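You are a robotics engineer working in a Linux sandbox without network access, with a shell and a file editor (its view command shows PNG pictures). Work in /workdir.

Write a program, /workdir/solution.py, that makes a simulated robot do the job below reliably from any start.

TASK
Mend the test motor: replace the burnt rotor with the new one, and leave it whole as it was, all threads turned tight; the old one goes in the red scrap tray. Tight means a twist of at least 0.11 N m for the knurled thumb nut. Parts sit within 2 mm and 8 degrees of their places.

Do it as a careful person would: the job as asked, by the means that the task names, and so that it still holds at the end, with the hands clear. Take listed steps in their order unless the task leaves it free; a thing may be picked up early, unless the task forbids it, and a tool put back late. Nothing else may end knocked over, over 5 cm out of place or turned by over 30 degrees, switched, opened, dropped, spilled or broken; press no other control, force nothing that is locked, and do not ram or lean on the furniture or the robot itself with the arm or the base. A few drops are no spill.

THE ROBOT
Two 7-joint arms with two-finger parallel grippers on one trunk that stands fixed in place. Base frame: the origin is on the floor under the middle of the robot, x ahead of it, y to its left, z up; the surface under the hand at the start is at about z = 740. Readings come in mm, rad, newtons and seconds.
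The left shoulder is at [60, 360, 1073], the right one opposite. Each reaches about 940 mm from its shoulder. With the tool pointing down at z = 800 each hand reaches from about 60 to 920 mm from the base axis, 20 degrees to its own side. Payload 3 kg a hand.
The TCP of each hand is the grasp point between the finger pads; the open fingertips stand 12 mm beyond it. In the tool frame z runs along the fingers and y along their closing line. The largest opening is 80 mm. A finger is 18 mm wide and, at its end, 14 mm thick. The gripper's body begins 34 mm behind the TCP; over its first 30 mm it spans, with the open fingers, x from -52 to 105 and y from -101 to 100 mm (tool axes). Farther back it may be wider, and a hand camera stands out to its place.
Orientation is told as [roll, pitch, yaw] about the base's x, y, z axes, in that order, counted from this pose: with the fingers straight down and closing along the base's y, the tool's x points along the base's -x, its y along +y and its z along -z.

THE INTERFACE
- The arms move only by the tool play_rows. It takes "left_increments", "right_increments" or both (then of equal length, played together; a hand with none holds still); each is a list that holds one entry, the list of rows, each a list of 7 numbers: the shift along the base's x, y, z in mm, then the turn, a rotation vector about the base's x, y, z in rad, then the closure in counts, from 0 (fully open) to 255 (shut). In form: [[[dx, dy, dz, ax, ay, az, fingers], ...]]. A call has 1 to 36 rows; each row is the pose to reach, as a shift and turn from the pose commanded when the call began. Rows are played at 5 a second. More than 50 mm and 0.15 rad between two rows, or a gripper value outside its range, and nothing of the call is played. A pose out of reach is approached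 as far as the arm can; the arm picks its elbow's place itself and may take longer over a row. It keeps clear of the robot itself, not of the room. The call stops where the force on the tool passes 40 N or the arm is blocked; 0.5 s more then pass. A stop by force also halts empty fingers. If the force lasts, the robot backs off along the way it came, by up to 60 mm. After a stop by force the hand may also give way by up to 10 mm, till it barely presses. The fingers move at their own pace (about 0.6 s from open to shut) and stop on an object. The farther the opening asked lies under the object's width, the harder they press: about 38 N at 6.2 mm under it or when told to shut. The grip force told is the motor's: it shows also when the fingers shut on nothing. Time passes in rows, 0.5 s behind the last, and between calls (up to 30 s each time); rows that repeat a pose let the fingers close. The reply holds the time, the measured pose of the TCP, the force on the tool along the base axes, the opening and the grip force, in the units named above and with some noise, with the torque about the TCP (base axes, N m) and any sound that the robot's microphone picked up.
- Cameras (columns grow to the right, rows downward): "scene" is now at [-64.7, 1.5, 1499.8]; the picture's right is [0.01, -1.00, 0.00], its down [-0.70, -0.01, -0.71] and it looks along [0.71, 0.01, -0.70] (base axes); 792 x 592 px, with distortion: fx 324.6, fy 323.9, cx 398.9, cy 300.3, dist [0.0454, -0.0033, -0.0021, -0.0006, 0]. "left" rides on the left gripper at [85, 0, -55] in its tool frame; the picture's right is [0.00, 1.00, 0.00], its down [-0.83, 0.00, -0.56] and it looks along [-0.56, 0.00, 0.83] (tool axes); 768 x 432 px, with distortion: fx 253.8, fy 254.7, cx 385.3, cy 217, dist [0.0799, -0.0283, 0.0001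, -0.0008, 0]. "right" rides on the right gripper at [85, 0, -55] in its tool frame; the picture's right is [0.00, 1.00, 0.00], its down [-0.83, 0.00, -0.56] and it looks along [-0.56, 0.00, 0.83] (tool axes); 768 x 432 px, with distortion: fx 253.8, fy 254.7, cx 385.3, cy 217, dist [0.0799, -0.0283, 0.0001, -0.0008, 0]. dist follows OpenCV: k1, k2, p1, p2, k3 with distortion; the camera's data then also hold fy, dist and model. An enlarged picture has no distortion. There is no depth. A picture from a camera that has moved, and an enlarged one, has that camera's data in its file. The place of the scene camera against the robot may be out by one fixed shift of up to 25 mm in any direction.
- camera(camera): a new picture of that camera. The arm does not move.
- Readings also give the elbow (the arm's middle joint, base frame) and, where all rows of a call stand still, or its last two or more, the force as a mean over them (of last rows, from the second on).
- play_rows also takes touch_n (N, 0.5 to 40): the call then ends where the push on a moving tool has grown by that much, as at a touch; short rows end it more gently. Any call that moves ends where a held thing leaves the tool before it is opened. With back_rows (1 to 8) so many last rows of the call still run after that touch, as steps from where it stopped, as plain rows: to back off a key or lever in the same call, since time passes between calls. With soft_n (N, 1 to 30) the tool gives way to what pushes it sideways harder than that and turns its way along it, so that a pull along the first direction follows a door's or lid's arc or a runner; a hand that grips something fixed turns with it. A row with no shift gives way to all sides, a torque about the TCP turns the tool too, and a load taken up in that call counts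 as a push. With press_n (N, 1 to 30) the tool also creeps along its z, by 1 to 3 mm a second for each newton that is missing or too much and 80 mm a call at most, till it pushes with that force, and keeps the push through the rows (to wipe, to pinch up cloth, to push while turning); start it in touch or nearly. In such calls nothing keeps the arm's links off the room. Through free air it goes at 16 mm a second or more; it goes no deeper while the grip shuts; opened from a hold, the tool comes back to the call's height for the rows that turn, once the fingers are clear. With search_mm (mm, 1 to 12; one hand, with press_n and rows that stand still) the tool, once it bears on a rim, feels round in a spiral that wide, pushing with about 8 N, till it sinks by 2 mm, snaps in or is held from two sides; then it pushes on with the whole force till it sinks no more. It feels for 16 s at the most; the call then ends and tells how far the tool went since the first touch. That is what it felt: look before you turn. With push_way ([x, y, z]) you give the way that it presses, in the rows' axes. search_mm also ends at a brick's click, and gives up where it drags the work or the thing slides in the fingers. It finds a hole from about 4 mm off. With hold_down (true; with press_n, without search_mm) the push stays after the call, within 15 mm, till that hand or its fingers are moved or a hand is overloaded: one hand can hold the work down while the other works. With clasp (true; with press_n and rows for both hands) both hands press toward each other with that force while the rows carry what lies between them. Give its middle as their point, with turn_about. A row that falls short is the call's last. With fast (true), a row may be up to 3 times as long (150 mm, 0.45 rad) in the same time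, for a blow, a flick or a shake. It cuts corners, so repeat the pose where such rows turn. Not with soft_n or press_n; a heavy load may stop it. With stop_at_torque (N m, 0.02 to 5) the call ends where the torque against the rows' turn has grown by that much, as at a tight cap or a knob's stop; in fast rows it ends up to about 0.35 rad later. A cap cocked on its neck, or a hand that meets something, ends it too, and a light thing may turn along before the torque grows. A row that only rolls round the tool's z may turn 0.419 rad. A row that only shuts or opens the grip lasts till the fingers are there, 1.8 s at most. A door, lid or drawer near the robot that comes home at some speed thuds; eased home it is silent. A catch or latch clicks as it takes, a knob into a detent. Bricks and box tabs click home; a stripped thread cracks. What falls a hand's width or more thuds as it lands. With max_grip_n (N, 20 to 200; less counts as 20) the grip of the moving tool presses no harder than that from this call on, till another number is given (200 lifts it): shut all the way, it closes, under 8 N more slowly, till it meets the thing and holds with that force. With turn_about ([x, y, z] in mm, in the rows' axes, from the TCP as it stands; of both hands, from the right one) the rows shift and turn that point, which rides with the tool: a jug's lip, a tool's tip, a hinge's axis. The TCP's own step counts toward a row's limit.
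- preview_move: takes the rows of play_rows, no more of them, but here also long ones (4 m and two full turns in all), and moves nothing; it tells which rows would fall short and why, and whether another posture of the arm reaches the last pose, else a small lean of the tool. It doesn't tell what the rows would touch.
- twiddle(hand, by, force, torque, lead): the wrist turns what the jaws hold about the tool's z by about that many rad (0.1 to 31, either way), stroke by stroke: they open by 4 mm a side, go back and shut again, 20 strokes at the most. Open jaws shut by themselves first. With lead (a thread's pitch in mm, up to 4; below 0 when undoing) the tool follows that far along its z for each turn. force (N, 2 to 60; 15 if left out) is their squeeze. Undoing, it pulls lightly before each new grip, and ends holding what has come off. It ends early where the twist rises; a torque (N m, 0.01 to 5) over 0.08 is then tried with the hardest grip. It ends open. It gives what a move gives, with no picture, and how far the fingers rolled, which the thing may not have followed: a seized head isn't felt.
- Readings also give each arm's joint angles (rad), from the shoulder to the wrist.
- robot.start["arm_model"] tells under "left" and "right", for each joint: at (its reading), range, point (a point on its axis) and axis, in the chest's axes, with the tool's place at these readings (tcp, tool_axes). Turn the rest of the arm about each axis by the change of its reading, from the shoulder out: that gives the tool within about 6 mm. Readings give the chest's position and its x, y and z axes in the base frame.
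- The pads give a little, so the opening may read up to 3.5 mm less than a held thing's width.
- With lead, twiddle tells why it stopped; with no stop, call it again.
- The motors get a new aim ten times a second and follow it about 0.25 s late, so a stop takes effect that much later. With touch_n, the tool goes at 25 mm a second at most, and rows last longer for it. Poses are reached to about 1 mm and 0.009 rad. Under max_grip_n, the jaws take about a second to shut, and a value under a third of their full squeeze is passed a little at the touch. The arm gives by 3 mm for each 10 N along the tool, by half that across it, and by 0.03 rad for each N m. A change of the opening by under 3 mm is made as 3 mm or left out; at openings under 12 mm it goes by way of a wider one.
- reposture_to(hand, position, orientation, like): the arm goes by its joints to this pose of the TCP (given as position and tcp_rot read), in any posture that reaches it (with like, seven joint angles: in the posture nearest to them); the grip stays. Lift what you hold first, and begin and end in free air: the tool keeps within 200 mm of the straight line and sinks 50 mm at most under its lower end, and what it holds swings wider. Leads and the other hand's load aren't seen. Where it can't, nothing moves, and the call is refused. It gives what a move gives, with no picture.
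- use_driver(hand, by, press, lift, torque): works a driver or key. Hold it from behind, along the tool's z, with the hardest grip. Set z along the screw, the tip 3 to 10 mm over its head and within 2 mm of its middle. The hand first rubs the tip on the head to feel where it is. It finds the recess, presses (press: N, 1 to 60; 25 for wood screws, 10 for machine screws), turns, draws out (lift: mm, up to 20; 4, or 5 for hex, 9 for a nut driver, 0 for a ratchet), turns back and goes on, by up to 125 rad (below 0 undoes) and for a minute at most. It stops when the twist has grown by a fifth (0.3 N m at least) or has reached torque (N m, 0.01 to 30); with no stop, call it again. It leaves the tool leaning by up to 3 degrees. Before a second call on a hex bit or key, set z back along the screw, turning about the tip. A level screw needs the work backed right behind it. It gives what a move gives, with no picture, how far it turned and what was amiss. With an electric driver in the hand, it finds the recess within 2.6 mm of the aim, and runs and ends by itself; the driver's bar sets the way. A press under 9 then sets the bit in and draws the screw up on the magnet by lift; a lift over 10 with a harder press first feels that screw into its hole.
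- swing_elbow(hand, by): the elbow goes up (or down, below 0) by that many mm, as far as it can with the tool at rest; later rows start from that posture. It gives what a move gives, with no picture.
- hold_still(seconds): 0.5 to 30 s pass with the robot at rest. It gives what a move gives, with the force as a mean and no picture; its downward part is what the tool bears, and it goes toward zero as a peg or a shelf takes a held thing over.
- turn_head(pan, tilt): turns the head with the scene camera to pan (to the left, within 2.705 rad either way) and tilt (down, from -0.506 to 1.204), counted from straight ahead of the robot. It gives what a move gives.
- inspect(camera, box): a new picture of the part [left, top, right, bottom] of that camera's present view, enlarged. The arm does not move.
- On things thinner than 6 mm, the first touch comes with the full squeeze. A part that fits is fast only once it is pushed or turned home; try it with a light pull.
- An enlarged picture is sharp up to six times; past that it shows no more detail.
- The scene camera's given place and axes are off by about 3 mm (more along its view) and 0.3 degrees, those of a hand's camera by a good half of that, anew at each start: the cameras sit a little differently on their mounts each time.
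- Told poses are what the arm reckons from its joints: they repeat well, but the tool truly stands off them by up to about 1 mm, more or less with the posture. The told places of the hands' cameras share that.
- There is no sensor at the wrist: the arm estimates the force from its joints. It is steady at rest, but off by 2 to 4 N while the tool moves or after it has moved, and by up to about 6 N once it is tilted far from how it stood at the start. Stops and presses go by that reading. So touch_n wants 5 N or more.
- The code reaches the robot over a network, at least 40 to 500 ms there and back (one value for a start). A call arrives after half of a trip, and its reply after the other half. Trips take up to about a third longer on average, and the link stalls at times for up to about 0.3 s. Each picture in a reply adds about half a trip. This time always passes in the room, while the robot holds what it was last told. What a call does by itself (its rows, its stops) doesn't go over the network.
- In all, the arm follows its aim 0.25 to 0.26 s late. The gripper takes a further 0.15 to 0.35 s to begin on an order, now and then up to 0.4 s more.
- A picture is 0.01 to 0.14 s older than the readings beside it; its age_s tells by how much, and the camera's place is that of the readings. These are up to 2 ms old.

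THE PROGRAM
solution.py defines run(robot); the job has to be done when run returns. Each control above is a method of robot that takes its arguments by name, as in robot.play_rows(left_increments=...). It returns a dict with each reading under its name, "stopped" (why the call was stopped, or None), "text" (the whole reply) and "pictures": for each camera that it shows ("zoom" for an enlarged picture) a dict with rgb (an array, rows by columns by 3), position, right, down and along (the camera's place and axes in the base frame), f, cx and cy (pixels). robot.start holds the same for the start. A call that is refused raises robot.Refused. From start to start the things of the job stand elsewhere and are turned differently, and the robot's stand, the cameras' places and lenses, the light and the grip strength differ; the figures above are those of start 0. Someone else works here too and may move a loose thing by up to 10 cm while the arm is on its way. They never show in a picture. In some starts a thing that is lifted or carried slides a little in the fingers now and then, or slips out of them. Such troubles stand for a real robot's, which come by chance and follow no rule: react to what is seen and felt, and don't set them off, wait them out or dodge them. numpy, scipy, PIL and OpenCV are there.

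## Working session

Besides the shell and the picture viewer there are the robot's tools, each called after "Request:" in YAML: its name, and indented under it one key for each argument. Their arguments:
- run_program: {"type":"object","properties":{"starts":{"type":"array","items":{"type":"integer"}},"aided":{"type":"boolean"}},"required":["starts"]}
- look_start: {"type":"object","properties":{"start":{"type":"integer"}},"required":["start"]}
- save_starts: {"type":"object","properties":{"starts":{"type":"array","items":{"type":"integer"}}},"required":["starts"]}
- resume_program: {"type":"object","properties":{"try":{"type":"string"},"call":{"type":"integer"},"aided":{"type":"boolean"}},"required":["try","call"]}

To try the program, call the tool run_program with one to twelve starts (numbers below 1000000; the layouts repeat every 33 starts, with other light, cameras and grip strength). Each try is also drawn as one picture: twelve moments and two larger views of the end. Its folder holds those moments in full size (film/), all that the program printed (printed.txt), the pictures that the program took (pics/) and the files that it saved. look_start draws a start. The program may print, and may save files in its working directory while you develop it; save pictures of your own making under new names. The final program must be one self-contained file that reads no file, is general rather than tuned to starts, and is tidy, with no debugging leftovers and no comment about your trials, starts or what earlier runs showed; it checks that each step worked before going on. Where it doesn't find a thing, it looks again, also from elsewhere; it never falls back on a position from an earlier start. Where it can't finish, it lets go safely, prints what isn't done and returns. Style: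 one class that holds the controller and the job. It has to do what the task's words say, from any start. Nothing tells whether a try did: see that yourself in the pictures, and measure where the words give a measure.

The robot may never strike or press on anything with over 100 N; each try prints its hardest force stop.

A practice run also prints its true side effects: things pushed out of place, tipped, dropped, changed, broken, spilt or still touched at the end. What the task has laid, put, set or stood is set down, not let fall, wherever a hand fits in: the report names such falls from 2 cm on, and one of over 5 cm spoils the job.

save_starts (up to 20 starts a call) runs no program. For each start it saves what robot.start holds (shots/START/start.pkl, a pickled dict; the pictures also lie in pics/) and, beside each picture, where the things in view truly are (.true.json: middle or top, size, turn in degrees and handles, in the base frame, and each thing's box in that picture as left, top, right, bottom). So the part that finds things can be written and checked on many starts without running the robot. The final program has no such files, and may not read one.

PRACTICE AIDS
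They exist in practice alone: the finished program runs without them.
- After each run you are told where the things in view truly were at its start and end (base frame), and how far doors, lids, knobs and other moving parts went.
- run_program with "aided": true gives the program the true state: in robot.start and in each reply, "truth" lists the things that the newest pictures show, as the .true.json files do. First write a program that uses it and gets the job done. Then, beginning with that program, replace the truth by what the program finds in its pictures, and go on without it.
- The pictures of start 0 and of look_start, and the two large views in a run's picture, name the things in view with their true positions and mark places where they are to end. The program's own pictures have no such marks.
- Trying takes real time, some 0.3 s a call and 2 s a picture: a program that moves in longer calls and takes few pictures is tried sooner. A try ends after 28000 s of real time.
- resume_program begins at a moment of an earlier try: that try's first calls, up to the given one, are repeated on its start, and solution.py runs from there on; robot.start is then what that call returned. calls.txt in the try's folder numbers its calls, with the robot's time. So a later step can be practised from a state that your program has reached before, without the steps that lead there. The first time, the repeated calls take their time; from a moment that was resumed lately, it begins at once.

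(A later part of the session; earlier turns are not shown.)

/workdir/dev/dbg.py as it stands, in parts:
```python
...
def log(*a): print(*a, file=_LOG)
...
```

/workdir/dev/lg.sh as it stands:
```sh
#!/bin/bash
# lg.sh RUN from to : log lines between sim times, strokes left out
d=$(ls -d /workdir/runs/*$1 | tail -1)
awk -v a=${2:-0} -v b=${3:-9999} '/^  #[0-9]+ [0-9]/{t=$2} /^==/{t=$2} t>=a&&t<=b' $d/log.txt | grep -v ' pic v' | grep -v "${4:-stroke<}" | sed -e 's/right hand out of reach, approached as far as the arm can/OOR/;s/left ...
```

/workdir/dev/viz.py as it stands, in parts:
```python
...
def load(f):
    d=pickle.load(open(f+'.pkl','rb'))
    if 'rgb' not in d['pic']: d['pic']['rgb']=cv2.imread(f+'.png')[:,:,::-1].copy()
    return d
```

```bash
cd /workdir/runs; for d in 026_*; do echo -n "$d: "; awk '/^== .*screw_on/{printf "\n   | "; s=1; c=0} /^== .*unscrew/{s=0} s&&/twist/{c+=$4; if ($2>=0.1||$2<=-0.1) printf "%.1f:%s ", c, $2}' $d/log.txt; echo; done | grep -v '^ *| *$' | paste -sd' ' | fold -w 220; cd ../dev; W=200 ./lg.sh 026_start9 745 785 zzz | grep -v 'spot '
```

```text
026_start10:     | 15.6:-0.14 35.2:-0.19 41.2:0.26 47.2:0.10 51.2:0.15     | 30.5:-0.11 42.5:0.23 44.5:0.11 48.5:0.17  026_start11:     | 40.9:0.15 41.7:0.12     | 32.9:0.15 38.6:0.17  026_start12:     | 39.5:0.24 40.6:0
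.11 41.5:0.15     | 15.6:0.10 43.1:0.13 44.0:0.21  026_start13:     | 40.0:0.14 40.9:0.15     | 26.0:-0.14 36.9:0.13 41.7:0.12  026_start14:     | 26.0:-0.10 39.8:0.19 40.7:0.18     | 27.8:-0.11 32.9:-0.15 39.8:0.13 40.9
:0.13  026_start15:     | 31.3:0.12 34.2:-0.15 35.3:-0.12 38.2:-0.14 39.3:-0.14 40.2:0.10 41.0:0.27     | 10.4:-0.12 24.8:-0.10 29.6:-0.24 30.8:-0.21 32.8:-0.14 36.8:0.26 39.9:-0.10 40.8:-0.11 41.6:0.20  026_start16:    
 | 38.9:0.18 40.0:0.13     | 38.0:0.18 39.2:0.11 42.0:0.12  026_start17:  026_start2:     | 40.0:0.14 40.9:0.12     | 40.3:0.23 44.3:0.13  026_start5:  026_start8:     | 38.9:0.11 41.2:0.15 45.2:0.10 48.1:0.16     | 37.4
:0.10 39.4:0.21 41.4:0.15  026_start9:     | 31.2:0.10 35.2:-0.15 40.3:0.20 42.0:0.11 
 #338 745.4 jaws<release r 1 [721.0,-38.8,861.2] [-0.002,0.005,-2.445] F [1.3,0.2,-2.3] w 27.5 0.1 0.19 -3.299 
 #339 746.9 release<screw_on r 4 [721.2,-39.0,911.1] [-0.002,0.005,-2.445] F [0.0,0.7,-1.8] w 27.5 0.1 0.209 -3.302 
 fit330 see_motor motor q 0.52 at [719.4 -72.1 740.2] z [-0. 0. 1.] moved [-0.4 -0.7 0.2] [-0. -0. -0.] ERR [-0.6 -2.1 0.2] tilt 0
 fit331 look left nut q 0.79 at [720.8 -38.9 846.6] z [0. 0. 1.] moved [ 0.1 0.2 -2.1] [-0. 0. -0.] ERR [ 0.8 -1.9 -1.4] tilt 0
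== 746.9 screw_on right nut cpu 66
 pick right right nut cost 0.0 [0. 0. 8.5] [ 0. 0. -1.]
 #341 750.3 travel<pick r 9 [811.7,-210.7,805.3] [0.0,-0.005,-2.88] F [0.7,-0.3,-2.4] w 30.5 0.1 0.091 -3.166 
 fit332 look right nut q 0.62 at [ 812.4 -209.9 748.3] z [0. 0. 1.] moved [0.5 0.2 0.7] [-0. 0. -0.04] ERR [ 2.4 -0.9 2.3] tilt 0
 #343 751.9 pick<pick r 1 [812.6,-210.0,786.1] [0.0,-0.004,-2.88] F [-0.5,0.5,-2.5] w 30.5 0.2 0.091 -3.164 
 #344 753.9 feel<pick r 6 [812.9,-209.9,757.3] [0.0,-0.004,-2.88] F [0.8,-0.1,-2.5] w 30.5 0.1 0.093 -3.163 
 #345 755.2 jaws<shut r 1 [812.8,-210.1,756.6] [0.0,-0.004,-2.88] F [0.8,0.1,-2.5] w 16.8 38.4 0.093 -3.163 
 #346 756.7 pick<pick r 4 [812.5,-209.5,787.1] [0.0,-0.004,-2.88] F [-0.4,-0.6,-2.6] w 16.8 37.9 0.066 -3.175 
 #347 759.7 travel<screw_on r 11 [717.6,-104.7,882.3] [0.002,0.0,-2.533] F [-1.2,-0.7,-2.3] w 16.8 38.2 0.166 -3.304 
 #348 760.6 line_up<screw_on r 1 [718.1,-105.0,882.0] [0.001,0.0,-2.527] F [-0.3,-0.3,-2.3] w 16.8 38.1 0.166 -3.307 
 fit333 see_load right nut q 0.74 at [ 718.3 -105.6 872.7] z [0. 0. 1.] moved [-0.7 -0.6 0.1] [-0.01 0.01 -0. ] ERR [2.3 0.4 0.7] tilt 0
 fit334 see_motor motor q 0.53 at [719.5 -71.5 740.4] z [-0. 0. 1.] moved [0.1 0.6 0.4] [-0. -0. -0.01] ERR [-0.5 -1.5 0.4] tilt 0
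 #350 762.3 line_up<screw_on r 2 [719.0,-103.9,868.9] [0.001,0.0,-2.527] F [0.6,0.6,-1.3] w 16.8 37.9 0.166 -3.304 
 fit335 see_load right nut q 0.79 at [ 718.9 -104.8 859.7] z [0.01 0.01 1. ] moved [-0.3 -0.2 -0.3] [-0. 0. 0.] ERR [1.9 0.2 0.7] tilt 0
 fit336 see_motor motor q 0.50 at [719.3 -71.3 740.2] z [0. 0. 1.] moved [-0.2 0.2 0.2] [-0. 0. -0.01] ERR [-0.7 -1.3 0.2] tilt 0
 #352 763.8 line_up<screw_on r 1 [719.1,-104.0,869.4] [0.001,0.0,-2.527] F [0.6,0.5,-1.2] w 16.8 38.0 0.166 -3.304 
 #353 766.6 press<screw_on r 10 [719.2,-103.0,863.8] [0.003,0.003,-2.529] F [0.9,-1.2,5.5] w 16.8 38.2 0.166 -3.299 
 #354 771.8 stroke<stroke r 17 [719.3,-101.8,862.5] [0.005,0.004,-1.445] F [1.6,1.3,4.9] w 16.8 38.5 -0.639 1.506 
 #355 773.9 stroke<stroke r 3 [719.3,-101.7,862.6] [0.005,0.002,-1.445] F [-0.2,0.4,-3.1] w 26.8 0.1 -0.639 1.506 
 #356 777.4 stroke<stroke r 13 [718.4,-103.0,858.8] [-0.004,0.002,-2.527] F [-0.5,-0.4,-3.8] w 26.8 0.0 0.305 -3.238 
 twist 0.00 after 5.2
 #357 778.4 jaws<release r 1 [718.4,-103.1,858.5] [-0.005,0.002,-2.531] F [-0.4,-0.6,-3.9] w 26.8 0.0 0.305 -3.236 
 #358 779.9 release<screw_on r 4 [718.5,-103.7,908.2] [-0.005,0.002,-2.531] F [1.1,0.2,-2.1] w 26.8 0.0 0.33 -3.246 
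 #359 781.0 travel<straddle r 1 [717.8,-104.5,905.9] [0.002,-0.003,-2.531] F [0.3,-0.2,-1.4] w 26.8 0.0 0.326 -3.241 
 fit337 see_motor motor q 0.13 at [719. -71.3 740. ] z [-0. 0. 1.] moved [-0.3 -0. 0. ] [-0. -0. 0.] ERR [70. 1.7 29. ] tilt 104
 fit338 look right nut q 0.02 at [ 717.5 -104.2 850.3] z [0. 0. 1.] moved [ 0. 0. -2.7] [-0. 0. -0.] ERR [120.5 0.8 97.3] tilt 105
!! TROUBLE the right nut is not where it was
 #361 782.7 travel<lookout r 1 [717.6,-104.5,940.6] [0.005,0.002,-2.618] F [0.8,-0.6,-3.5] w 26.8 0.1 0.325 -3.166 
```

```bash
cd /workdir/runs; for d in 026_* 019_*; do grep -A4 'press<screw_on' $d/log.txt | grep -E 'press<|stroke<' | awk -v d=$d '/press</{printf "\n%s ", d} {gsub(/[\[\],]/,""); printf "| %s z %s xy %s %s Fz %s ", $5, $8, $6,$7, $15}'; done | cut -c1-230; python3 - <<'E'
import pickle
f=open('/workdir/runs/026_start9/log.pkl','rb')
while True:
    try: n,c,k,l=pickle.load(f)
    except EOFError: break
    if n in (354,355,356): print(n,{a:b for a,b in k.items() if 'incr' not in a},[round(x,2) for x in k['right_increments'][0][-1]]); print([x for x in l['text'].split('\n') if not x.startswith(('left','chest','head'))])
E
```

```text
026_start10 | 10 z 862.7 xy 770.8 61.1 Fz 5.5 | 17 z 861.9 xy 772.1 61.1 Fz 5.5 | 3 z 860.4 xy 773.1 61.9 Fz 1.4 | 13 z 861.3 xy 771.8 61.6 Fz 0.9 
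026_start10 | 10 z 864.7 xy 770.6 -2.9 Fz 5.1 | 17 z 863.5 xy 771.4 -4.4 Fz 5.5 | 3 z 863.5 xy 771.4 -4.4 Fz 0.6 | 13 z 862.4 xy 770.9 -3.0 Fz 1.5 
026_start11 | 10 z 865.3 xy 720.9 -34.7 Fz 6.5 | 17 z 864.4 xy 719.5 -34.1 Fz 5.0 | 3 z 864.4 xy 719.4 -34.2 Fz 1.4 | 13 z 863.2 xy 720.9 -35.2 Fz -1.2 
026_start11 | 10 z 863.1 xy 720.1 -101.0 Fz 4.5 | 17 z 862.2 xy 719.1 -100.3 Fz 6.3 | 3 z 862.3 xy 719.3 -100.3 Fz 1.6 | 13 z 860.6 xy 719.2 -100.9 Fz -0.2 
026_start12 | 10 z 862.3 xy 721.5 -35.4 Fz 5.2 | 17 z 861.6 xy 719.6 -34.2 Fz 6.1 | 3 z 861.6 xy 719.6 -34.1 Fz 1.5 | 13 z 859.4 xy 721.2 -35.7 Fz -0.7 
026_start12 | 10 z 863.4 xy 717.5 -102.6 Fz 4.7 | 17 z 862.3 xy 718.1 -101.7 Fz 4.9 | 3 z 862.3 xy 718.2 -101.7 Fz 0.4 | 13 z 859.6 xy 717.2 -102.0 Fz -1.7 
026_start13 | 10 z 862.6 xy 720.3 -37.1 Fz 5.5 | 17 z 862.0 xy 720.5 -36.6 Fz 5.3 | 3 z 862.1 xy 720.5 -36.6 Fz 0.1 | 13 z 860.2 xy 719.6 -37.4 Fz 2.3 
026_start13 | 10 z 863.6 xy 718.2 -103.7 Fz 2.3 | 17 z 862.5 xy 719.7 -103.7 Fz 4.9 | 3 z 862.5 xy 719.8 -103.6 Fz 0.0 | 13 z 860.4 xy 717.6 -104.6 Fz -0.9 
026_start14 | 10 z 863.8 xy 719.3 61.6 Fz 5.8 | 17 z 863.1 xy 720.0 61.6 Fz 5.4 | 3 z 863.1 xy 720.0 61.4 Fz 2.0 | 13 z 861.7 xy 719.5 61.6 Fz 0.3 
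026_start14 | 10 z 863.7 xy 720.2 -2.4 Fz 4.5 | 17 z 862.3 xy 720.5 -4.0 Fz 4.9 | 3 z 862.3 xy 720.5 -4.1 Fz 1.7 | 13 z 860.6 xy 720.0 -1.9 Fz 1.6 
026_start15 | 10 z 862.6 xy 769.2 63.5 Fz 4.6 | 17 z 861.7 xy 768.9 62.8 Fz 5.2 | 3 z 861.8 xy 768.8 62.7 Fz 0.6 | 13 z 860.2 xy 769.6 63.1 Fz 0.1 
026_start15 | 10 z 863.5 xy 770.2 -0.8 Fz 4.6 | 17 z 861.7 xy 770.0 -2.9 Fz 6.5 | 3 z 861.7 xy 770.0 -3.1 Fz 1.2 | 13 z 858.9 xy 769.8 -0.5 Fz -0.5 
026_start16 | 10 z 864.3 xy 770.8 13.8 Fz 4.5 | 17 z 862.8 xy 770.1 12.7 Fz 4.8 | 3 z 862.9 xy 770.1 12.5 Fz 0.2 | 13 z 860.6 xy 770.1 14.1 Fz 0.4 
026_start16 | 10 z 862.9 xy 769.6 -51.4 Fz 5.2 | 17 z 861.6 xy 768.2 -50.9 Fz 5.2 | 3 z 861.6 xy 768.2 -50.8 Fz 1.6 | 13 z 861.2 xy 769.2 -51.4 Fz 0.7 
026_start2 | 10 z 865.8 xy 719.3 13.1 Fz 3.2 | 17 z 863.7 xy 720.0 13.4 Fz 5.3 | 3 z 862.7 xy 720.1 12.2 Fz 2.9 | 13 z 862.8 xy 719.8 11.8 Fz 1.1 
026_start2 | 10 z 864.2 xy 717.5 -53.3 Fz 4.7 | 17 z 862.9 xy 718.3 -52.9 Fz 5.5 | 3 z 862.9 xy 718.3 -52.8 Fz 1.8 | 13 z 862.5 xy 717.8 -53.7 Fz 2.8 
026_start8 | 10 z 863.3 xy 719.9 63.1 Fz 4.2 | 17 z 862.5 xy 720.8 62.9 Fz 4.5 | 3 z 862.6 xy 721.0 62.8 Fz 1.3 | 13 z 861.2 xy 720.7 64.5 Fz 1.2 
026_start8 | 10 z 862.5 xy 720.4 -3.5 Fz 5.0 | 17 z 861.8 xy 720.5 -3.2 Fz 4.0 | 3 z 861.8 xy 720.6 -3.3 Fz -0.7 | 13 z 859.1 xy 720.6 -1.1 Fz 0.8 
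026_start9 | 10 z 863.2 xy 722.5 -36.6 Fz 4.4 | 17 z 862.5 xy 720.8 -36.3 Fz 5.1 | 3 z 862.5 xy 720.8 -36.3 Fz -1.2 | 13 z 859.6 xy 721.9 -37.5 Fz -1.1 
026_start9 | 10 z 863.8 xy 719.2 -103.0 Fz 5.5 | 17 z 862.5 xy 719.3 -101.8 Fz 4.9 | 3 z 862.6 xy 719.3 -101.7 Fz -3.1 | 13 z 858.8 xy 718.4 -103.0 Fz -3.8 
019_start0 | 10 z 862.8 xy 720.8 -87.7 Fz 4.8 | 14 z 862.1 xy 720.4 -87.0 Fz 3.5 | 14 z 860.3 xy 720.4 -87.6 Fz 0.9 
019_start0 | 10 z 864.4 xy 719.3 -154.1 Fz 4.6 | 14 z 863.6 xy 719.5 -153.7 Fz 4.5 | 14 z 861.8 xy 718.7 -154.6 Fz 0.6 
019_start1 | 10 z 863.5 xy 769.5 12.5 Fz 5.6 | 14 z 863.3 xy 769.9 12.8 Fz 4.6 | 14 z 861.3 xy 769.4 13.2 Fz -1.1 
019_start1 | 10 z 863.4 xy 771.4 -53.7 Fz 5.5 | 14 z 863.2 xy 770.7 -53.2 Fz 7.3 | 14 z 858.8 xy 771.1 -54.4 Fz 0.0 
019_start3 | 10 z 864.9 xy 723.8 64.7 Fz 3.8 | 14 z 864.1 xy 722.9 63.4 Fz 3.6 | 14 z 862.4 xy 723.8 64.7 Fz 1.0 
019_start3 | 10 z 864.7 xy 722.4 -0.2 Fz 4.4 | 14 z 863.5 xy 721.3 -2.9 Fz 4.0 | 14 z 861.5 xy 721.8 -0.4 Fz 0.6 
019_start4 | 10 z 863.1 xy 719.4 13.2 Fz 4.6 | 14 z 862.4 xy 718.8 13.8 Fz 4.8 | 14 z 859.2 xy 718.5 13.9 Fz -0.7 
019_start4 | 10 z 863.2 xy 720.1 -53.2 Fz 4.6 | 14 z 862.4 xy 719.6 -53.1 Fz 4.3 | 14 z 860.8 xy 719.4 -52.8 Fz -0.5 
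019_start6 | 10 z 864.8 xy 768.9 61.9 Fz 4.5 | 14 z 864.1 xy 769.2 62.0 Fz 4.1 | 14 z 861.7 xy 768.5 62.4 Fz -1.1 
019_start7 | 10 z 864.9 xy 720.5 114.4 Fz 5.1 | 14 z 863.3 xy 720.5 112.9 Fz 4.9 | 14 z 861.9 xy 720.3 113.8 Fz -0.3 
019_start7 | 10 z 864.4 xy 721.0 48.3 Fz 4.6 | 14 z 862.8 xy 720.9 46.8 Fz 6.4 | 14 z 861.5 xy 721.4 49.5 Fz 1.0 
354 {'press_n': 5} [-1.36, 0.54, -0.67, 0.02, -0.0, -5.2, 255.0]
['t: 771.8', 'right_position: [719.3, -101.8, 862.5]', 'right_tcp_rot: [0.005, 0.004, -1.445]', 'right_wrist_force: [1.6, 1.3, 4.9]', 'right_mean force: [1.81, 1.67, 4.42]', 'right_wrist_torque: [-0.17, -0.07, -0.02]', 'right_gripper_width: 16.8', 'right_gripper_force: 38.5', 'right_joint angles: [0.873, 0.855, -0.639, 1.517, 0.583, 0.96, 1.506]', 'right_elbow: [279.1, -175.9, 1229.9]', "right joints allow a turn about the tool's z of: [0.698, -5.76]"]
355 {} [0.0, 0.0, 0.0, 0.0, 0.0, 0.0, 168.94]
['t: 773.9', 'right_position: [719.3, -101.7, 862.6]', 'right_tcp_rot: [0.005, 0.002, -1.445]', 'right_wrist_force: [-0.2, 0.4, -3.1]', 'right_mean force: [-0.03, 0.39, -2.93]', 'right_wrist_torque: [-0.13, -0.04, -0.02]', 'right_gripper_width: 26.8', 'right_gripper_force: 0.1', 'right_joint angles: [0.874, 0.855, -0.639, 1.517, 0.581, 0.96, 1.506]', 'right_elbow: [279.2, -176.0, 1231.0]', "right joints allow a turn about the tool's z of: [0.698, -5.76]"]
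356 {} [1.36, -0.54, 0.67, -0.02, 0.0, 5.2, 168.94]
['t: 777.4', 'right_position: [718.4, -103.0, 858.8]', 'right_tcp_rot: [-0.004, 0.002, -2.527]', 'right_wrist_force: [-0.5, -0.4, -3.8]', 'right_wrist_torque: [0.04, -0.21, 0.03]', 'right_gripper_width: 26.8', 'right_gripper_force: 0.0', 'right_joint angles: [0.122, 0.761, 0.305, 1.538, -0.265, 0.883, -3.238]', 'right_elbow: [329.9, -302.0, 1247.2]', "right joints allow a turn about the tool's z of: [5.934, -0.698]"]
```

```bash
cd /workdir/dev; W=200 ./lg.sh 026_start17 205 470 | grep -v 'spot ' | grep -v 'lookout' | cut -c1-180
```

```text
 #73 205.2 unscrew<_run_code r twiddle [720.3,-154.8,865.2] [0.0,0.0,-2.388] F [0.7,-2.6,0.1] w 16.8 27.8 0.41 -3.391 ['fingers rolled: -5.411','strokes: 2','stopped: it has come o
 #74 206.3 unscrew r 2 [720.4,-155.0,880.6] [0.0,0.0,-2.388] F [2.5,-1.7,-0.6] w 16.8 50.0 0.421 -3.398 
 #75 207.9 travel<bring r swing_elbow [720.0,-154.3,880.4] [0.0,0.0,-2.388] F [0.9,-1.3,-0.6] w 16.8 50.0 0.262 -3.47 ['OOR: row 1']
 #76 211.0 travel<bring r 12 [810.2,-299.5,785.7] [0.004,0.003,-2.876] F [0.4,-1.3,0.2] w 16.8 49.6 0.117 -3.264 
 fit58 see_load right nut q 0.28 at [ 809.1 -299.8 775.4] z [-0.19 -0.05 0.98] moved [-1. -0.3 -1.2] [ 0.05 -0.19 0. ] ERR [-0.9 -0.8 -2.6] tilt 0
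 #78 212.5 set_down<put_aside r 2 [809.5,-299.8,766.6] [0.002,0.001,-2.876] F [1.2,-1.9,0.5] w 16.8 49.8 0.117 -3.262 
 #79 214.2 feel<set_down r 5 [809.6,-299.8,753.8] [0.002,0.001,-2.876] F [0.2,-2.7,1.2] w 16.8 50.0 0.117 -3.262 
 #80 215.5 jaws<release r 1 [809.8,-299.7,753.9] [0.0,-0.007,-2.876] F [1.0,-2.7,1.5] w 29.6 0.0 0.119 -3.264 
 #81 217.1 release<set_down r 4 [809.9,-300.3,803.6] [0.0,-0.007,-2.878] F [0.8,-0.9,0.0] w 29.6 0.0 0.131 -3.26 
 fit59 look right nut q 0.64 at [ 810.6 -299.3 747.6] z [0. 0. 1.] moved [0.6 0.7 1.1] [-0. 0. 0.] ERR [ 0.6 -0.3 1.6] tilt 0
== 217.1 clear_away bridge cpu 10
 pick right bridge cost 0.0 [0. 0. 0.] [ 0. 0. -1.]
 #83 222.2 travel<pick r 18 [720.2,-120.9,891.4] [-0.007,-0.003,1.562] F [-0.3,-2.8,0.1] w 35.7 0.1 -0.159 -1.286 
 fit60 see_motor motor q 0.69 at [ 719.7 -121. 739.4] z [ 0. -0. 1.] moved [-0.8 0.4 -0.6] [0. 0. 0.01] ERR [-0.3 -1. -0.6] tilt 0
 fit61 look bridge q 0.93 at [ 719.8 -121. 840.9] z [ 0. -0. 1.] moved [ 0.1 -0. -0.6] [0. 0. 0.] ERR [-0.2 -1. -0.6] tilt 0
 #85 223.6 pick<pick r 1 [720.1,-120.8,871.4] [0.0,-0.003,1.571] F [0.8,-0.9,1.2] w 35.7 0.0 -0.148 -1.299 
 #86 225.8 feel<pick r 7 [720.2,-121.3,840.2] [0.002,0.002,1.576] F [1.4,-3.3,2.4] w 35.7 0.1 -0.14 -1.302 
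 #87 227.1 jaws<shut r 1 [720.1,-120.9,840.3] [0.002,0.003,1.58] F [1.6,-3.6,1.5] w 23.8 50.2 -0.14 -1.302 
 #88 228.8 pick<pick r 5 [719.7,-121.1,885.7] [0.002,0.003,1.578] F [1.0,-0.6,0.4] w 23.8 49.7 -0.141 -1.293 
 #89 231.2 travel<bring r 17 [766.0,-257.6,885.0] [0.0,0.0,1.578] F [1.2,-1.7,1.4] w 0.0 37.9 -0.178 -1.515 ['heard: thud','stopped in row 8 (right hand): the held thing left the t
!! TROUBLE the bridge has slipped from the fingers
 #90 232.5 jaws<tidy_up r 1 [765.9,-257.5,885.3] [-0.002,0.0,1.576] F [0.7,-1.5,1.1] w 29.9 0.0 -0.178 -1.511 
== 252.5 clear_away bridge cpu 21
== 252.5 scrap burnt rotor cpu 21
 pick right burnt rotor cost 0.0 [ 2. 0. 44.] [-0.71 0. -0.71]
 #99 264.1 travel<pick r 21 [720.3,-158.5,885.5] [-0.002,-0.786,1.582] F [-0.1,-3.9,2.7] w 26.1 0.1 0.435 -1.981 
 #100 265.1 travel<pick r 1 [720.2,-157.9,871.2] [0.0,-0.786,1.58] F [-1.6,-3.8,0.4] w 26.1 0.0 0.435 -1.995 
 fit83 see_motor motor q 0.57 at [ 720.1 -120.9 739.6] z [0. 0. 1.] moved [ 0.4 0.1 -0.4] [-0. 0. 0.01] ERR [ 0.1 -0.9 -0.4] tilt 0
 fit84 look burnt rotor q 0.74 at [ 720.3 -120.9 792. ] z [ 0.01 -0. 1. ] moved [0.2 0. 0.1] [ 0. 0.01 -0. ] ERR [ 0.3 -0.9 0.1] tilt 0
 #102 266.4 pick<pick r 1 [720.2,-144.6,857.2] [0.0,-0.785,1.569] F [-0.1,-4.8,0.3] w 26.1 0.1 0.44 -1.993 
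 #103 268.5 feel<pick r 7 [720.2,-123.0,835.3] [0.0,-0.785,1.569] F [-0.6,-4.9,1.8] w 26.1 0.1 0.445 -1.991 
 #104 269.9 jaws<shut r 1 [720.1,-122.8,835.8] [0.002,-0.785,1.569] F [-1.0,-3.3,2.0] w 12.8 49.9 0.447 -1.99 
 #105 273.0 pick<pick r 12 [720.1,-123.0,951.0] [0.0,-0.785,1.569] F [-1.7,-3.6,-0.2] w 12.8 49.9 0.464 -1.855 
 #106 274.5 travel<bring r swing_elbow [720.0,-122.8,950.3] [0.0,-0.785,1.569] F [-1.6,-3.8,-0.4] w 12.8 49.7 0.15 -1.946 ['OOR: row 1']
 #107 279.5 travel<bring r 21 [735.1,67.2,950.7] [0.283,0.246,-0.73] F [-0.4,-3.3,-0.8] w 12.8 50.1 -0.264 0.986 
 #108 281.2 travel<bring r 5 [735.6,76.5,858.1] [0.243,0.262,-0.85] F [0.4,-3.6,0.5] w 12.8 49.6 -0.279 1.065 
 fit85 scrap tray q 0.73 at [721.1 103.5 739.9] z [ 0. -0. 1.] moved [ 0.6 -0.4 -0.1] [ 0. 0. -0.01] ERR [ 1.1 -1.5 -0.1] tilt 0
 #110 282.9 travel<bring r 2 [736.6,75.8,817.7] [0.236,0.265,-0.861] F [2.1,-2.7,0.5] w 12.8 50.5 -0.258 1.061 
 fit86 see_load burnt rotor q 0.77 at [718. 109.2 795.6] z [ 0.44 -0.76 0.47] moved [-0.3 0.1 0.8] [0.01 0.01 0. ] ERR [ 0.7 -0.5 0.5] tilt 61
 #112 284.4 set_down<scrap r 2 [736.1,75.8,799.5] [0.234,0.253,-0.867] F [0.1,-2.1,0.4] w 12.8 50.1 -0.258 1.066 
 #113 286.3 feel<set_down r 5 [736.6,75.7,787.2] [0.234,0.256,-0.868] F [-0.5,-3.1,1.8] w 12.8 50.0 -0.25 1.061 
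 #114 287.6 jaws<release r 1 [736.6,75.6,786.0] [0.234,0.256,-0.868] F [-0.8,-3.6,1.9] w 25.8 0.0 -0.248 1.061 
 #115 289.1 release<set_down r 4 [735.3,59.0,832.8] [0.234,0.256,-0.868] F [-0.3,-4.9,0.2] w 25.8 0.0 -0.26 1.04 
 fit87 look burnt rotor q 0.63 at [717.2 107.9 757.1] z [ 0.49 -0.87 -0.01] moved [-0.9 -0.8 0.1] [ 0.01 0.01 -0.01] ERR [ 1.2 -0.4 -0.9] tilt 90
== 289.1 install new rotor cpu 23
 pick right new rotor cost 4.6 [ 0. 0. -10.] [-0.97 -0.14 0.2 ]
 #117 295.7 travel<pick r 14 [793.2,-47.2,804.2] [0.003,-0.248,-0.068] F [-0.9,-1.5,-0.6] w 54.8 0.1 -0.375 0.379 
 fit88 look new rotor q 0.61 at [812.2 -54.2 754.1] z [ 0.78 -0.62 -0.01] moved [-0.6 0.2 0. ] [ 0. 0.01 -0. ] ERR [-0.1 -1. 0. ] tilt 90
 #119 297.2 pick<pick r 1 [797.0,-48.1,783.9] [0.003,-0.246,-0.068] F [0.3,-3.0,-0.5] w 54.8 0.1 -0.365 0.382 
 #120 299.1 feel<pick r 6 [804.0,-47.7,755.5] [0.003,-0.246,-0.077] F [1.3,-1.9,0.2] w 54.8 0.0 -0.356 0.403 
 #121 301.0 jaws<shut r 1 [804.0,-48.0,755.3] [0.002,-0.244,-0.077] F [1.3,-1.8,0.1] w 28.1 50.0 -0.356 0.405 
 #122 302.5 pick<pick r 4 [804.5,-48.3,785.3] [0.002,-0.244,-0.077] F [0.2,-2.0,-0.6] w 28.1 50.1 -0.363 0.4 
 #123 303.7 travel<bring r swing_elbow [804.3,-48.4,785.1] [0.002,-0.244,-0.077] F [-0.6,-1.8,0.0] w 28.1 49.9 -0.251 0.461 ['OOR: row 1']
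 #124 308.9 travel<bring r 21 [780.1,-410.0,785.6] [0.0,-0.253,-1.564] F [0.1,-2.0,0.1] w 27.8 50.3 -0.585 1.421 
 fit89 see_load new rotor q 0.41 at [ 780.1 -419.3 786.5] z [ 0. -1. -0.01] moved [0.2 0.3 2.2] [ 0.01 0. -0.01] ERR [1.2 8.6 1.4] tilt 89
 #126 310.4 set_down<take r 2 [780.0,-409.8,765.2] [0.0,-0.26,-1.562] F [-0.6,-1.7,-0.5] w 27.8 49.2 -0.574 1.431 
 #127 312.1 feel<set_down r 5 [780.2,-410.0,755.2] [0.0,-0.262,-1.563] F [-1.8,-1.2,6.0] w 27.8 50.0 -0.567 1.435 
 #128 314.2 jaws<release r 1 [780.3,-410.0,755.3] [0.0,-0.262,-1.562] F [0.7,-1.2,1.1] w 39.7 0.1 -0.567 1.435 
 #129 315.8 release<set_down r 4 [779.7,-397.7,799.6] [-0.002,-0.262,-1.562] F [0.9,-2.4,-0.3] w 39.7 0.0 -0.595 1.443 
 fit90 look new rotor q 0.67 at [ 780.6 -427.5 754.9] z [-0.06 -1. -0.01] moved [ 0.6 -7.5 0.8] [ 0.01 -0. -0.06] ERR [-0.7 0.4 0.9] tilt 90
 pick right new rotor cost 0.0 [ 2. 0. 44.] [-0.71 0. -0.71]
 #131 317.5 travel<pick r swing_elbow [780.0,-398.0,800.3] [0.0,-0.264,-1.562] F [0.6,-1.6,0.8] w 39.7 0.0 -0.361 1.592 ['OOR: row 1']
 #132 320.0 travel<pick r 9 [776.8,-505.1,793.6] [0.002,0.794,-1.632] F [-1.3,-2.9,1.1] w 25.8 0.0 0.154 0.977 
 fit91 look new rotor q 0.56 at [ 781.2 -427.9 754.8] z [-0.06 -1. -0.01] moved [ 0.6 -0.5 -0.1] [0.01 0. 0. ] ERR [-0.1 -0. 0.7] tilt 90
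 #134 321.4 pick<pick r 1 [776.6,-495.0,777.7] [0.0,0.794,-1.633] F [-2.4,-4.2,1.7] w 25.8 0.1 0.157 0.97 
 #135 323.5 feel<pick r 7 [778.7,-472.1,755.9] [-0.002,0.801,-1.628] F [-0.5,-4.8,0.6] w 25.8 0.1 0.168 0.963 
 #136 324.6 jaws<shut r 1 [779.0,-471.7,756.3] [0.0,0.801,-1.628] F [-0.3,-4.6,1.3] w 13.0 49.8 0.169 0.963 
 #137 326.1 pick<pick r 4 [778.7,-471.5,785.6] [-0.002,0.799,-1.63] F [-1.8,-4.7,-0.4] w 13.0 49.9 0.169 0.977 
 #138 331.1 travel<bring r 21 [744.5,-267.8,950.0] [0.77,-0.182,0.173] F [0.1,-3.2,1.5] w 13.0 49.3 0.525 -0.604 
 #139 334.1 travel<bring r 11 [719.9,-123.1,950.6] [0.002,-0.787,1.581] F [-0.4,-4.5,0.5] w 13.0 50.2 0.822 -1.686 
 #140 335.0 line_up<install r 1 [719.9,-123.2,950.6] [0.004,-0.787,1.581] F [-0.4,-4.6,0.5] w 13.0 49.7 0.822 -1.686 
 fit92 see_load new rotor q 0.80 at [ 720.4 -120. 907.4] z [-0. 0. 1.] moved [0.2 0.5 0.9] [-0.01 -0. -0. ] ERR [-0.6 -0.9 -0.5] tilt 2
 fit93 see_motor motor q 0.69 at [ 720. -121.2 739.8] z [ 0. -0. 1.] moved [-0. -0.3 -0.2] [ 0. 0. -0.] ERR [ 0. -1.2 -0.2] tilt 0
 #142 337.1 line_up<install r 5 [720.3,-123.6,897.7] [0.002,-0.789,1.581] F [-0.3,-4.3,0.1] w 13.0 50.2 0.791 -1.733 
 fit94 see_load new rotor q 0.82 at [ 720.6 -120.3 854.3] z [-0. 0. 1.] moved [ 0.1 0.1 -0. ] [-0. -0. -0.] ERR [-0.5 -0.3 -0.6] tilt 1
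 fit95 see_motor motor q 0.62 at [ 719.8 -120.6 739.6] z [ 0. -0. 1.] moved [-0.2 0.6 -0.4] [0. 0. 0.] ERR [-0.2 -0.6 -0.4] tilt 0
 #144 338.5 line_up<install r 1 [720.3,-123.9,897.8] [0.003,-0.787,1.581] F [-0.2,-4.4,0.1] w 13.0 50.0 0.791 -1.731 
 #145 343.2 feel<install r 20 [719.4,-123.1,838.2] [0.003,-0.787,1.58] F [-0.8,-2.9,0.8] w 13.0 50.1 0.754 -1.78 
 #146 344.5 jaws<release r 1 [719.5,-123.2,838.2] [0.003,-0.787,1.588] F [-1.2,-2.5,1.8] w 26.1 0.0 0.754 -1.784 
 #147 346.1 release<install r 4 [720.4,-158.5,873.8] [0.002,-0.787,1.59] F [-0.4,-2.5,1.3] w 26.1 0.1 0.777 -1.791 
 fit96 see_motor motor q 0.52 at [ 719.9 -120.8 740. ] z [0. 0. 1.] moved [ 0.1 -0.2 -0. ] [-0. 0. -0.] ERR [-0.1 -0.8 -0. ] tilt 0
 fit97 look new rotor q 0.64 at [ 720. -120.8 792.1] z [ 0. -0. 1.] moved [ 0. 0. -0.2] [ 0. 0. -0.] ERR [-0. -0.8 0.2] tilt 0
== 346.1 install bridge cpu 27
 pick right bridge cost 2.0 [ -7.93 0. -24.96] [ 0.99 -0. -0.13]
 #149 349.1 travel<pick r swing_elbow [720.6,-159.1,873.1] [0.005,-0.791,1.585] F [-1.8,-3.4,1.5] w 26.1 0.0 0.389 -2.012 ['OOR: row 1']
 #150 354.4 travel<pick r 20 [644.1,-226.5,807.2] [0.003,-0.003,3.046] F [1.3,-1.4,0.8] w 62.1 0.1 0.169 -2.705 
 fit98 look bridge q 0.49 at [ 669.4 -229.3 752.3] z [ 0.99 -0.1 0.1 ] moved [ 0. -0.5 -0.7] [ 0. 0.03 -0. ] ERR [ 0. -0.9 -0.2] tilt 83
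 #152 355.7 pick<pick r 1 [644.3,-227.4,787.6] [0.005,-0.03,3.046] F [0.8,-2.5,2.3] w 62.1 0.1 0.169 -2.707 
 #153 357.6 feel<pick r 6 [644.3,-226.7,757.5] [0.005,-0.028,3.046] F [0.4,-2.2,1.9] w 62.1 0.0 0.157 -2.695 
 #154 359.5 jaws<shut r 1 [644.2,-226.7,757.5] [0.0,-0.03,3.041] F [0.8,-2.5,0.9] w 48.4 49.6 0.162 -2.695 
 #155 361.0 pick<pick r 4 [643.6,-226.2,786.8] [0.0,-0.033,3.041] F [-0.1,-1.7,0.8] w 38.3 0.1 0.183 -2.702 ['stopped in row 4 (right hand): the held thing left the tool; the comma
!! TROUBLE the bridge has slipped from the fingers
 #156 362.5 jaws<tidy_up r 1 [643.7,-226.1,787.0] [0.0,-0.033,3.041] F [0.3,-1.2,1.0] w 49.9 0.0 0.183 -2.702 
== 376.7 install bridge cpu 38
 pick right bridge cost 2.0 [ -7.64 0. -23.63] [ 0.96 -0. -0.3 ]
 #163 387.5 travel<pick r 19 [645.4,-227.0,807.0] [0.0,-0.157,3.034] F [1.2,-3.8,1.2] w 61.8 0.0 0.442 -2.628 
 fit120 look bridge q 0.52 at [ 661.4 -228.6 752.4] z [ 0.99 -0.1 0.1 ] moved [-0.4 0. -0.6] [-0. 0.04 0.01] ERR [-0.9 -1.2 -0.1] tilt 83
 #165 388.8 pick<pick r 1 [642.9,-225.9,787.0] [0.005,-0.196,3.041] F [1.2,-2.2,2.3] w 61.8 0.1 0.433 -2.635 
 #166 390.8 feel<pick r 6 [637.8,-226.2,757.5] [0.005,-0.196,3.041] F [0.5,-1.9,2.3] w 61.8 0.0 0.412 -2.621 
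 #167 392.6 jaws<shut r 1 [637.7,-226.2,757.5] [0.005,-0.196,3.041] F [0.6,-2.3,1.8] w 48.1 49.7 0.412 -2.621 
 #168 394.1 pick<pick r 4 [637.0,-226.1,787.2] [0.005,-0.196,3.041] F [1.7,-3.0,-0.5] w 48.1 49.5 0.438 -2.63 
 #169 395.4 travel<bring r swing_elbow [637.1,-226.3,787.5] [0.002,-0.197,3.04] F [2.2,-2.4,0.0] w 48.1 49.8 0.278 -2.731 ['OOR: row 1']
 #170 398.1 travel<bring r 10 [669.0,-408.0,787.7] [-0.002,-0.159,2.618] F [2.0,-2.2,1.8] w 48.1 50.0 0.155 -2.693 
 fit121 see_load bridge q 0.56 at [ 690.1 -419.5 782.8] z [ 0.86 -0.5 0.11] moved [-0.2 0.1 0.3] [0.01 0.02 0. ] ERR [-0.3 -0.3 0.2] tilt 81
 #172 399.7 set_down<take r 2 [668.6,-407.9,767.3] [0.0,-0.131,2.618] F [0.8,-1.9,0.0] w 48.1 49.8 0.145 -2.679 
 #173 401.4 feel<set_down r 5 [669.0,-408.2,757.7] [0.003,-0.131,2.616] F [-2.2,-1.1,9.1] w 48.1 50.1 0.141 -2.674 
 #174 403.0 jaws<release r 1 [669.1,-408.2,757.7] [0.003,-0.131,2.616] F [0.8,-1.5,2.4] w 62.1 0.1 0.141 -2.672 
 #175 404.5 release<set_down r 4 [674.6,-411.7,804.6] [-0.004,-0.136,2.618] F [0.7,-2.8,1.1] w 62.1 0.0 0.164 -2.684 
 fit122 look bridge q 0.47 at [ 690.4 -420.4 752.2] z [ 0.86 -0.51 0.11] moved [ 0.4 -0.4 -0.8] [ 0.02 0.03 -0.01] ERR [-1. -0.1 -0.3] tilt 83
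 pick right bridge cost 2.0 [ -7.13 0. -22.37] [ 0.89 -0. -0.45]
 #177 406.7 travel<pick r 2 [685.9,-417.4,804.3] [-0.002,-0.358,2.609] F [1.7,-3.5,2.4] w 62.1 0.0 0.195 -2.738 
 fit123 look bridge q 0.52 at [ 690.1 -419.9 752.4] z [ 0.86 -0.51 0.09] moved [-0.4 0.5 0.1] [ 0.01 0.01 -0. ] ERR [-1.3 0.4 0. ] tilt 83
 #179 408.2 pick<pick r 1 [679.6,-414.0,784.8] [-0.007,-0.379,2.606] F [1.3,-2.0,0.7] w 62.1 0.0 0.199 -2.74 
 #180 410.1 feel<pick r 6 [670.6,-408.5,757.2] [-0.007,-0.377,2.606] F [1.6,-2.3,2.0] w 62.1 0.0 0.199 -2.738 
 #181 412.0 jaws<shut r 1 [670.4,-408.6,756.9] [-0.007,-0.379,2.606] F [1.5,-2.2,1.7] w 48.4 49.7 0.199 -2.738 
 #182 413.5 pick<pick r 4 [669.9,-408.4,787.3] [-0.007,-0.379,2.606] F [-0.6,-3.4,0.2] w 48.4 49.8 0.209 -2.733 
 #183 418.5 travel<bring r 21 [677.2,-419.1,810.1] [0.447,-0.193,0.274] F [-0.4,-2.9,1.2] w 48.4 49.9 0.017 -1.033 
 #184 423.4 travel<bring r 21 [684.9,-429.9,809.5] [-0.002,0.901,-2.096] F [-1.6,-2.5,-0.2] w 48.4 49.6 -0.024 0.724 
 #185 424.4 travel<bring r 1 [684.3,-430.3,787.9] [0.002,0.903,-2.091] F [-1.3,-2.9,0.1] w 48.4 49.5 -0.017 0.688 
 fit124 see_load bridge q 0.86 at [ 689.8 -420.4 807.9] z [0.08 0.14 0.99] moved [-0.5 -0.9 0.4] [ 0.03 -0.02 -0.01] ERR [-0.4 -0.5 -0.4] tilt 10
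 #187 425.9 set_down<take r 2 [684.2,-429.2,768.2] [0.002,0.864,-2.089] F [-2.6,-4.4,1.8] w 48.4 49.3 -0.019 0.686 
 #188 427.6 feel<set_down r 5 [684.8,-429.4,755.9] [0.002,0.864,-2.089] F [-2.2,-2.2,2.8] w 48.4 50.0 -0.016 0.672 
 #189 428.9 jaws<release r 1 [684.8,-429.3,755.6] [0.002,0.864,-2.089] F [-1.9,-1.9,3.4] w 62.3 0.0 -0.016 0.672 
 #190 430.4 release<set_down r 4 [665.3,-462.7,788.3] [0.002,0.864,-2.089] F [-1.1,-2.6,0.8] w 62.3 0.0 -0.052 0.686 
 fit125 look bridge q 0.03 at [ 692.9 -415. 772.1] z [-0. -0. 1.] moved [2.9 5. 0.1] [ 0. -0. 0.01] ERR [-21.1 -34.9 0.6] tilt 180
!! TROUBLE the bridge is not where it was
== 445.2 install bridge cpu 48
 pick right bridge cost 2.0 [ 3.92 0. -32.98] [-0.49 0. 0.87]
 #198 456.4 travel<pick r 21 [700.3,-404.6,819.6] [0.002,-0.516,1.028] F [-2.4,-3.2,0.8] w 62.3 0.0 0.349 -1.777 
 fit147 look bridge q 0.76 at [ 714.2 -379.8 742.7] z [-0.01 -0.01 -1. ] moved [ 0.1 0.4 -0.3] [-0.01 0.01 0.01] ERR [0.4 0.3 0.2] tilt 180
 #200 457.8 pick<pick r 1 [704.6,-395.8,801.8] [0.0,-0.508,1.037] F [-0.3,-3.6,1.1] w 62.3 0.0 0.347 -1.773 
 #201 459.9 feel<pick r 7 [712.3,-383.1,775.7] [-0.002,-0.508,1.037] F [-0.9,-3.3,2.8] w 62.3 0.1 0.349 -1.772 
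 #202 461.7 jaws<shut r 1 [712.2,-383.4,775.5] [0.004,-0.515,1.033] F [-0.7,-4.1,3.2] w 48.1 49.7 0.354 -1.777 
 #203 463.2 pick<pick r 4 [712.5,-383.1,805.3] [0.004,-0.515,1.033] F [0.1,-1.8,-0.4] w 48.1 49.9 0.351 -1.742 
 #204 464.3 travel<bring r swing_elbow [712.5,-383.1,805.3] [0.004,-0.515,1.033] F [0.1,-1.5,-0.3] w 48.1 49.6 0.353 -1.744 ['OOR: row 1']
 #205 469.4 travel<bring r 21 [742.0,-438.2,850.3] [0.608,0.691,-0.799] F [-1.0,-3.4,0.6] w 48.1 50.5 0.089 0.283 
```

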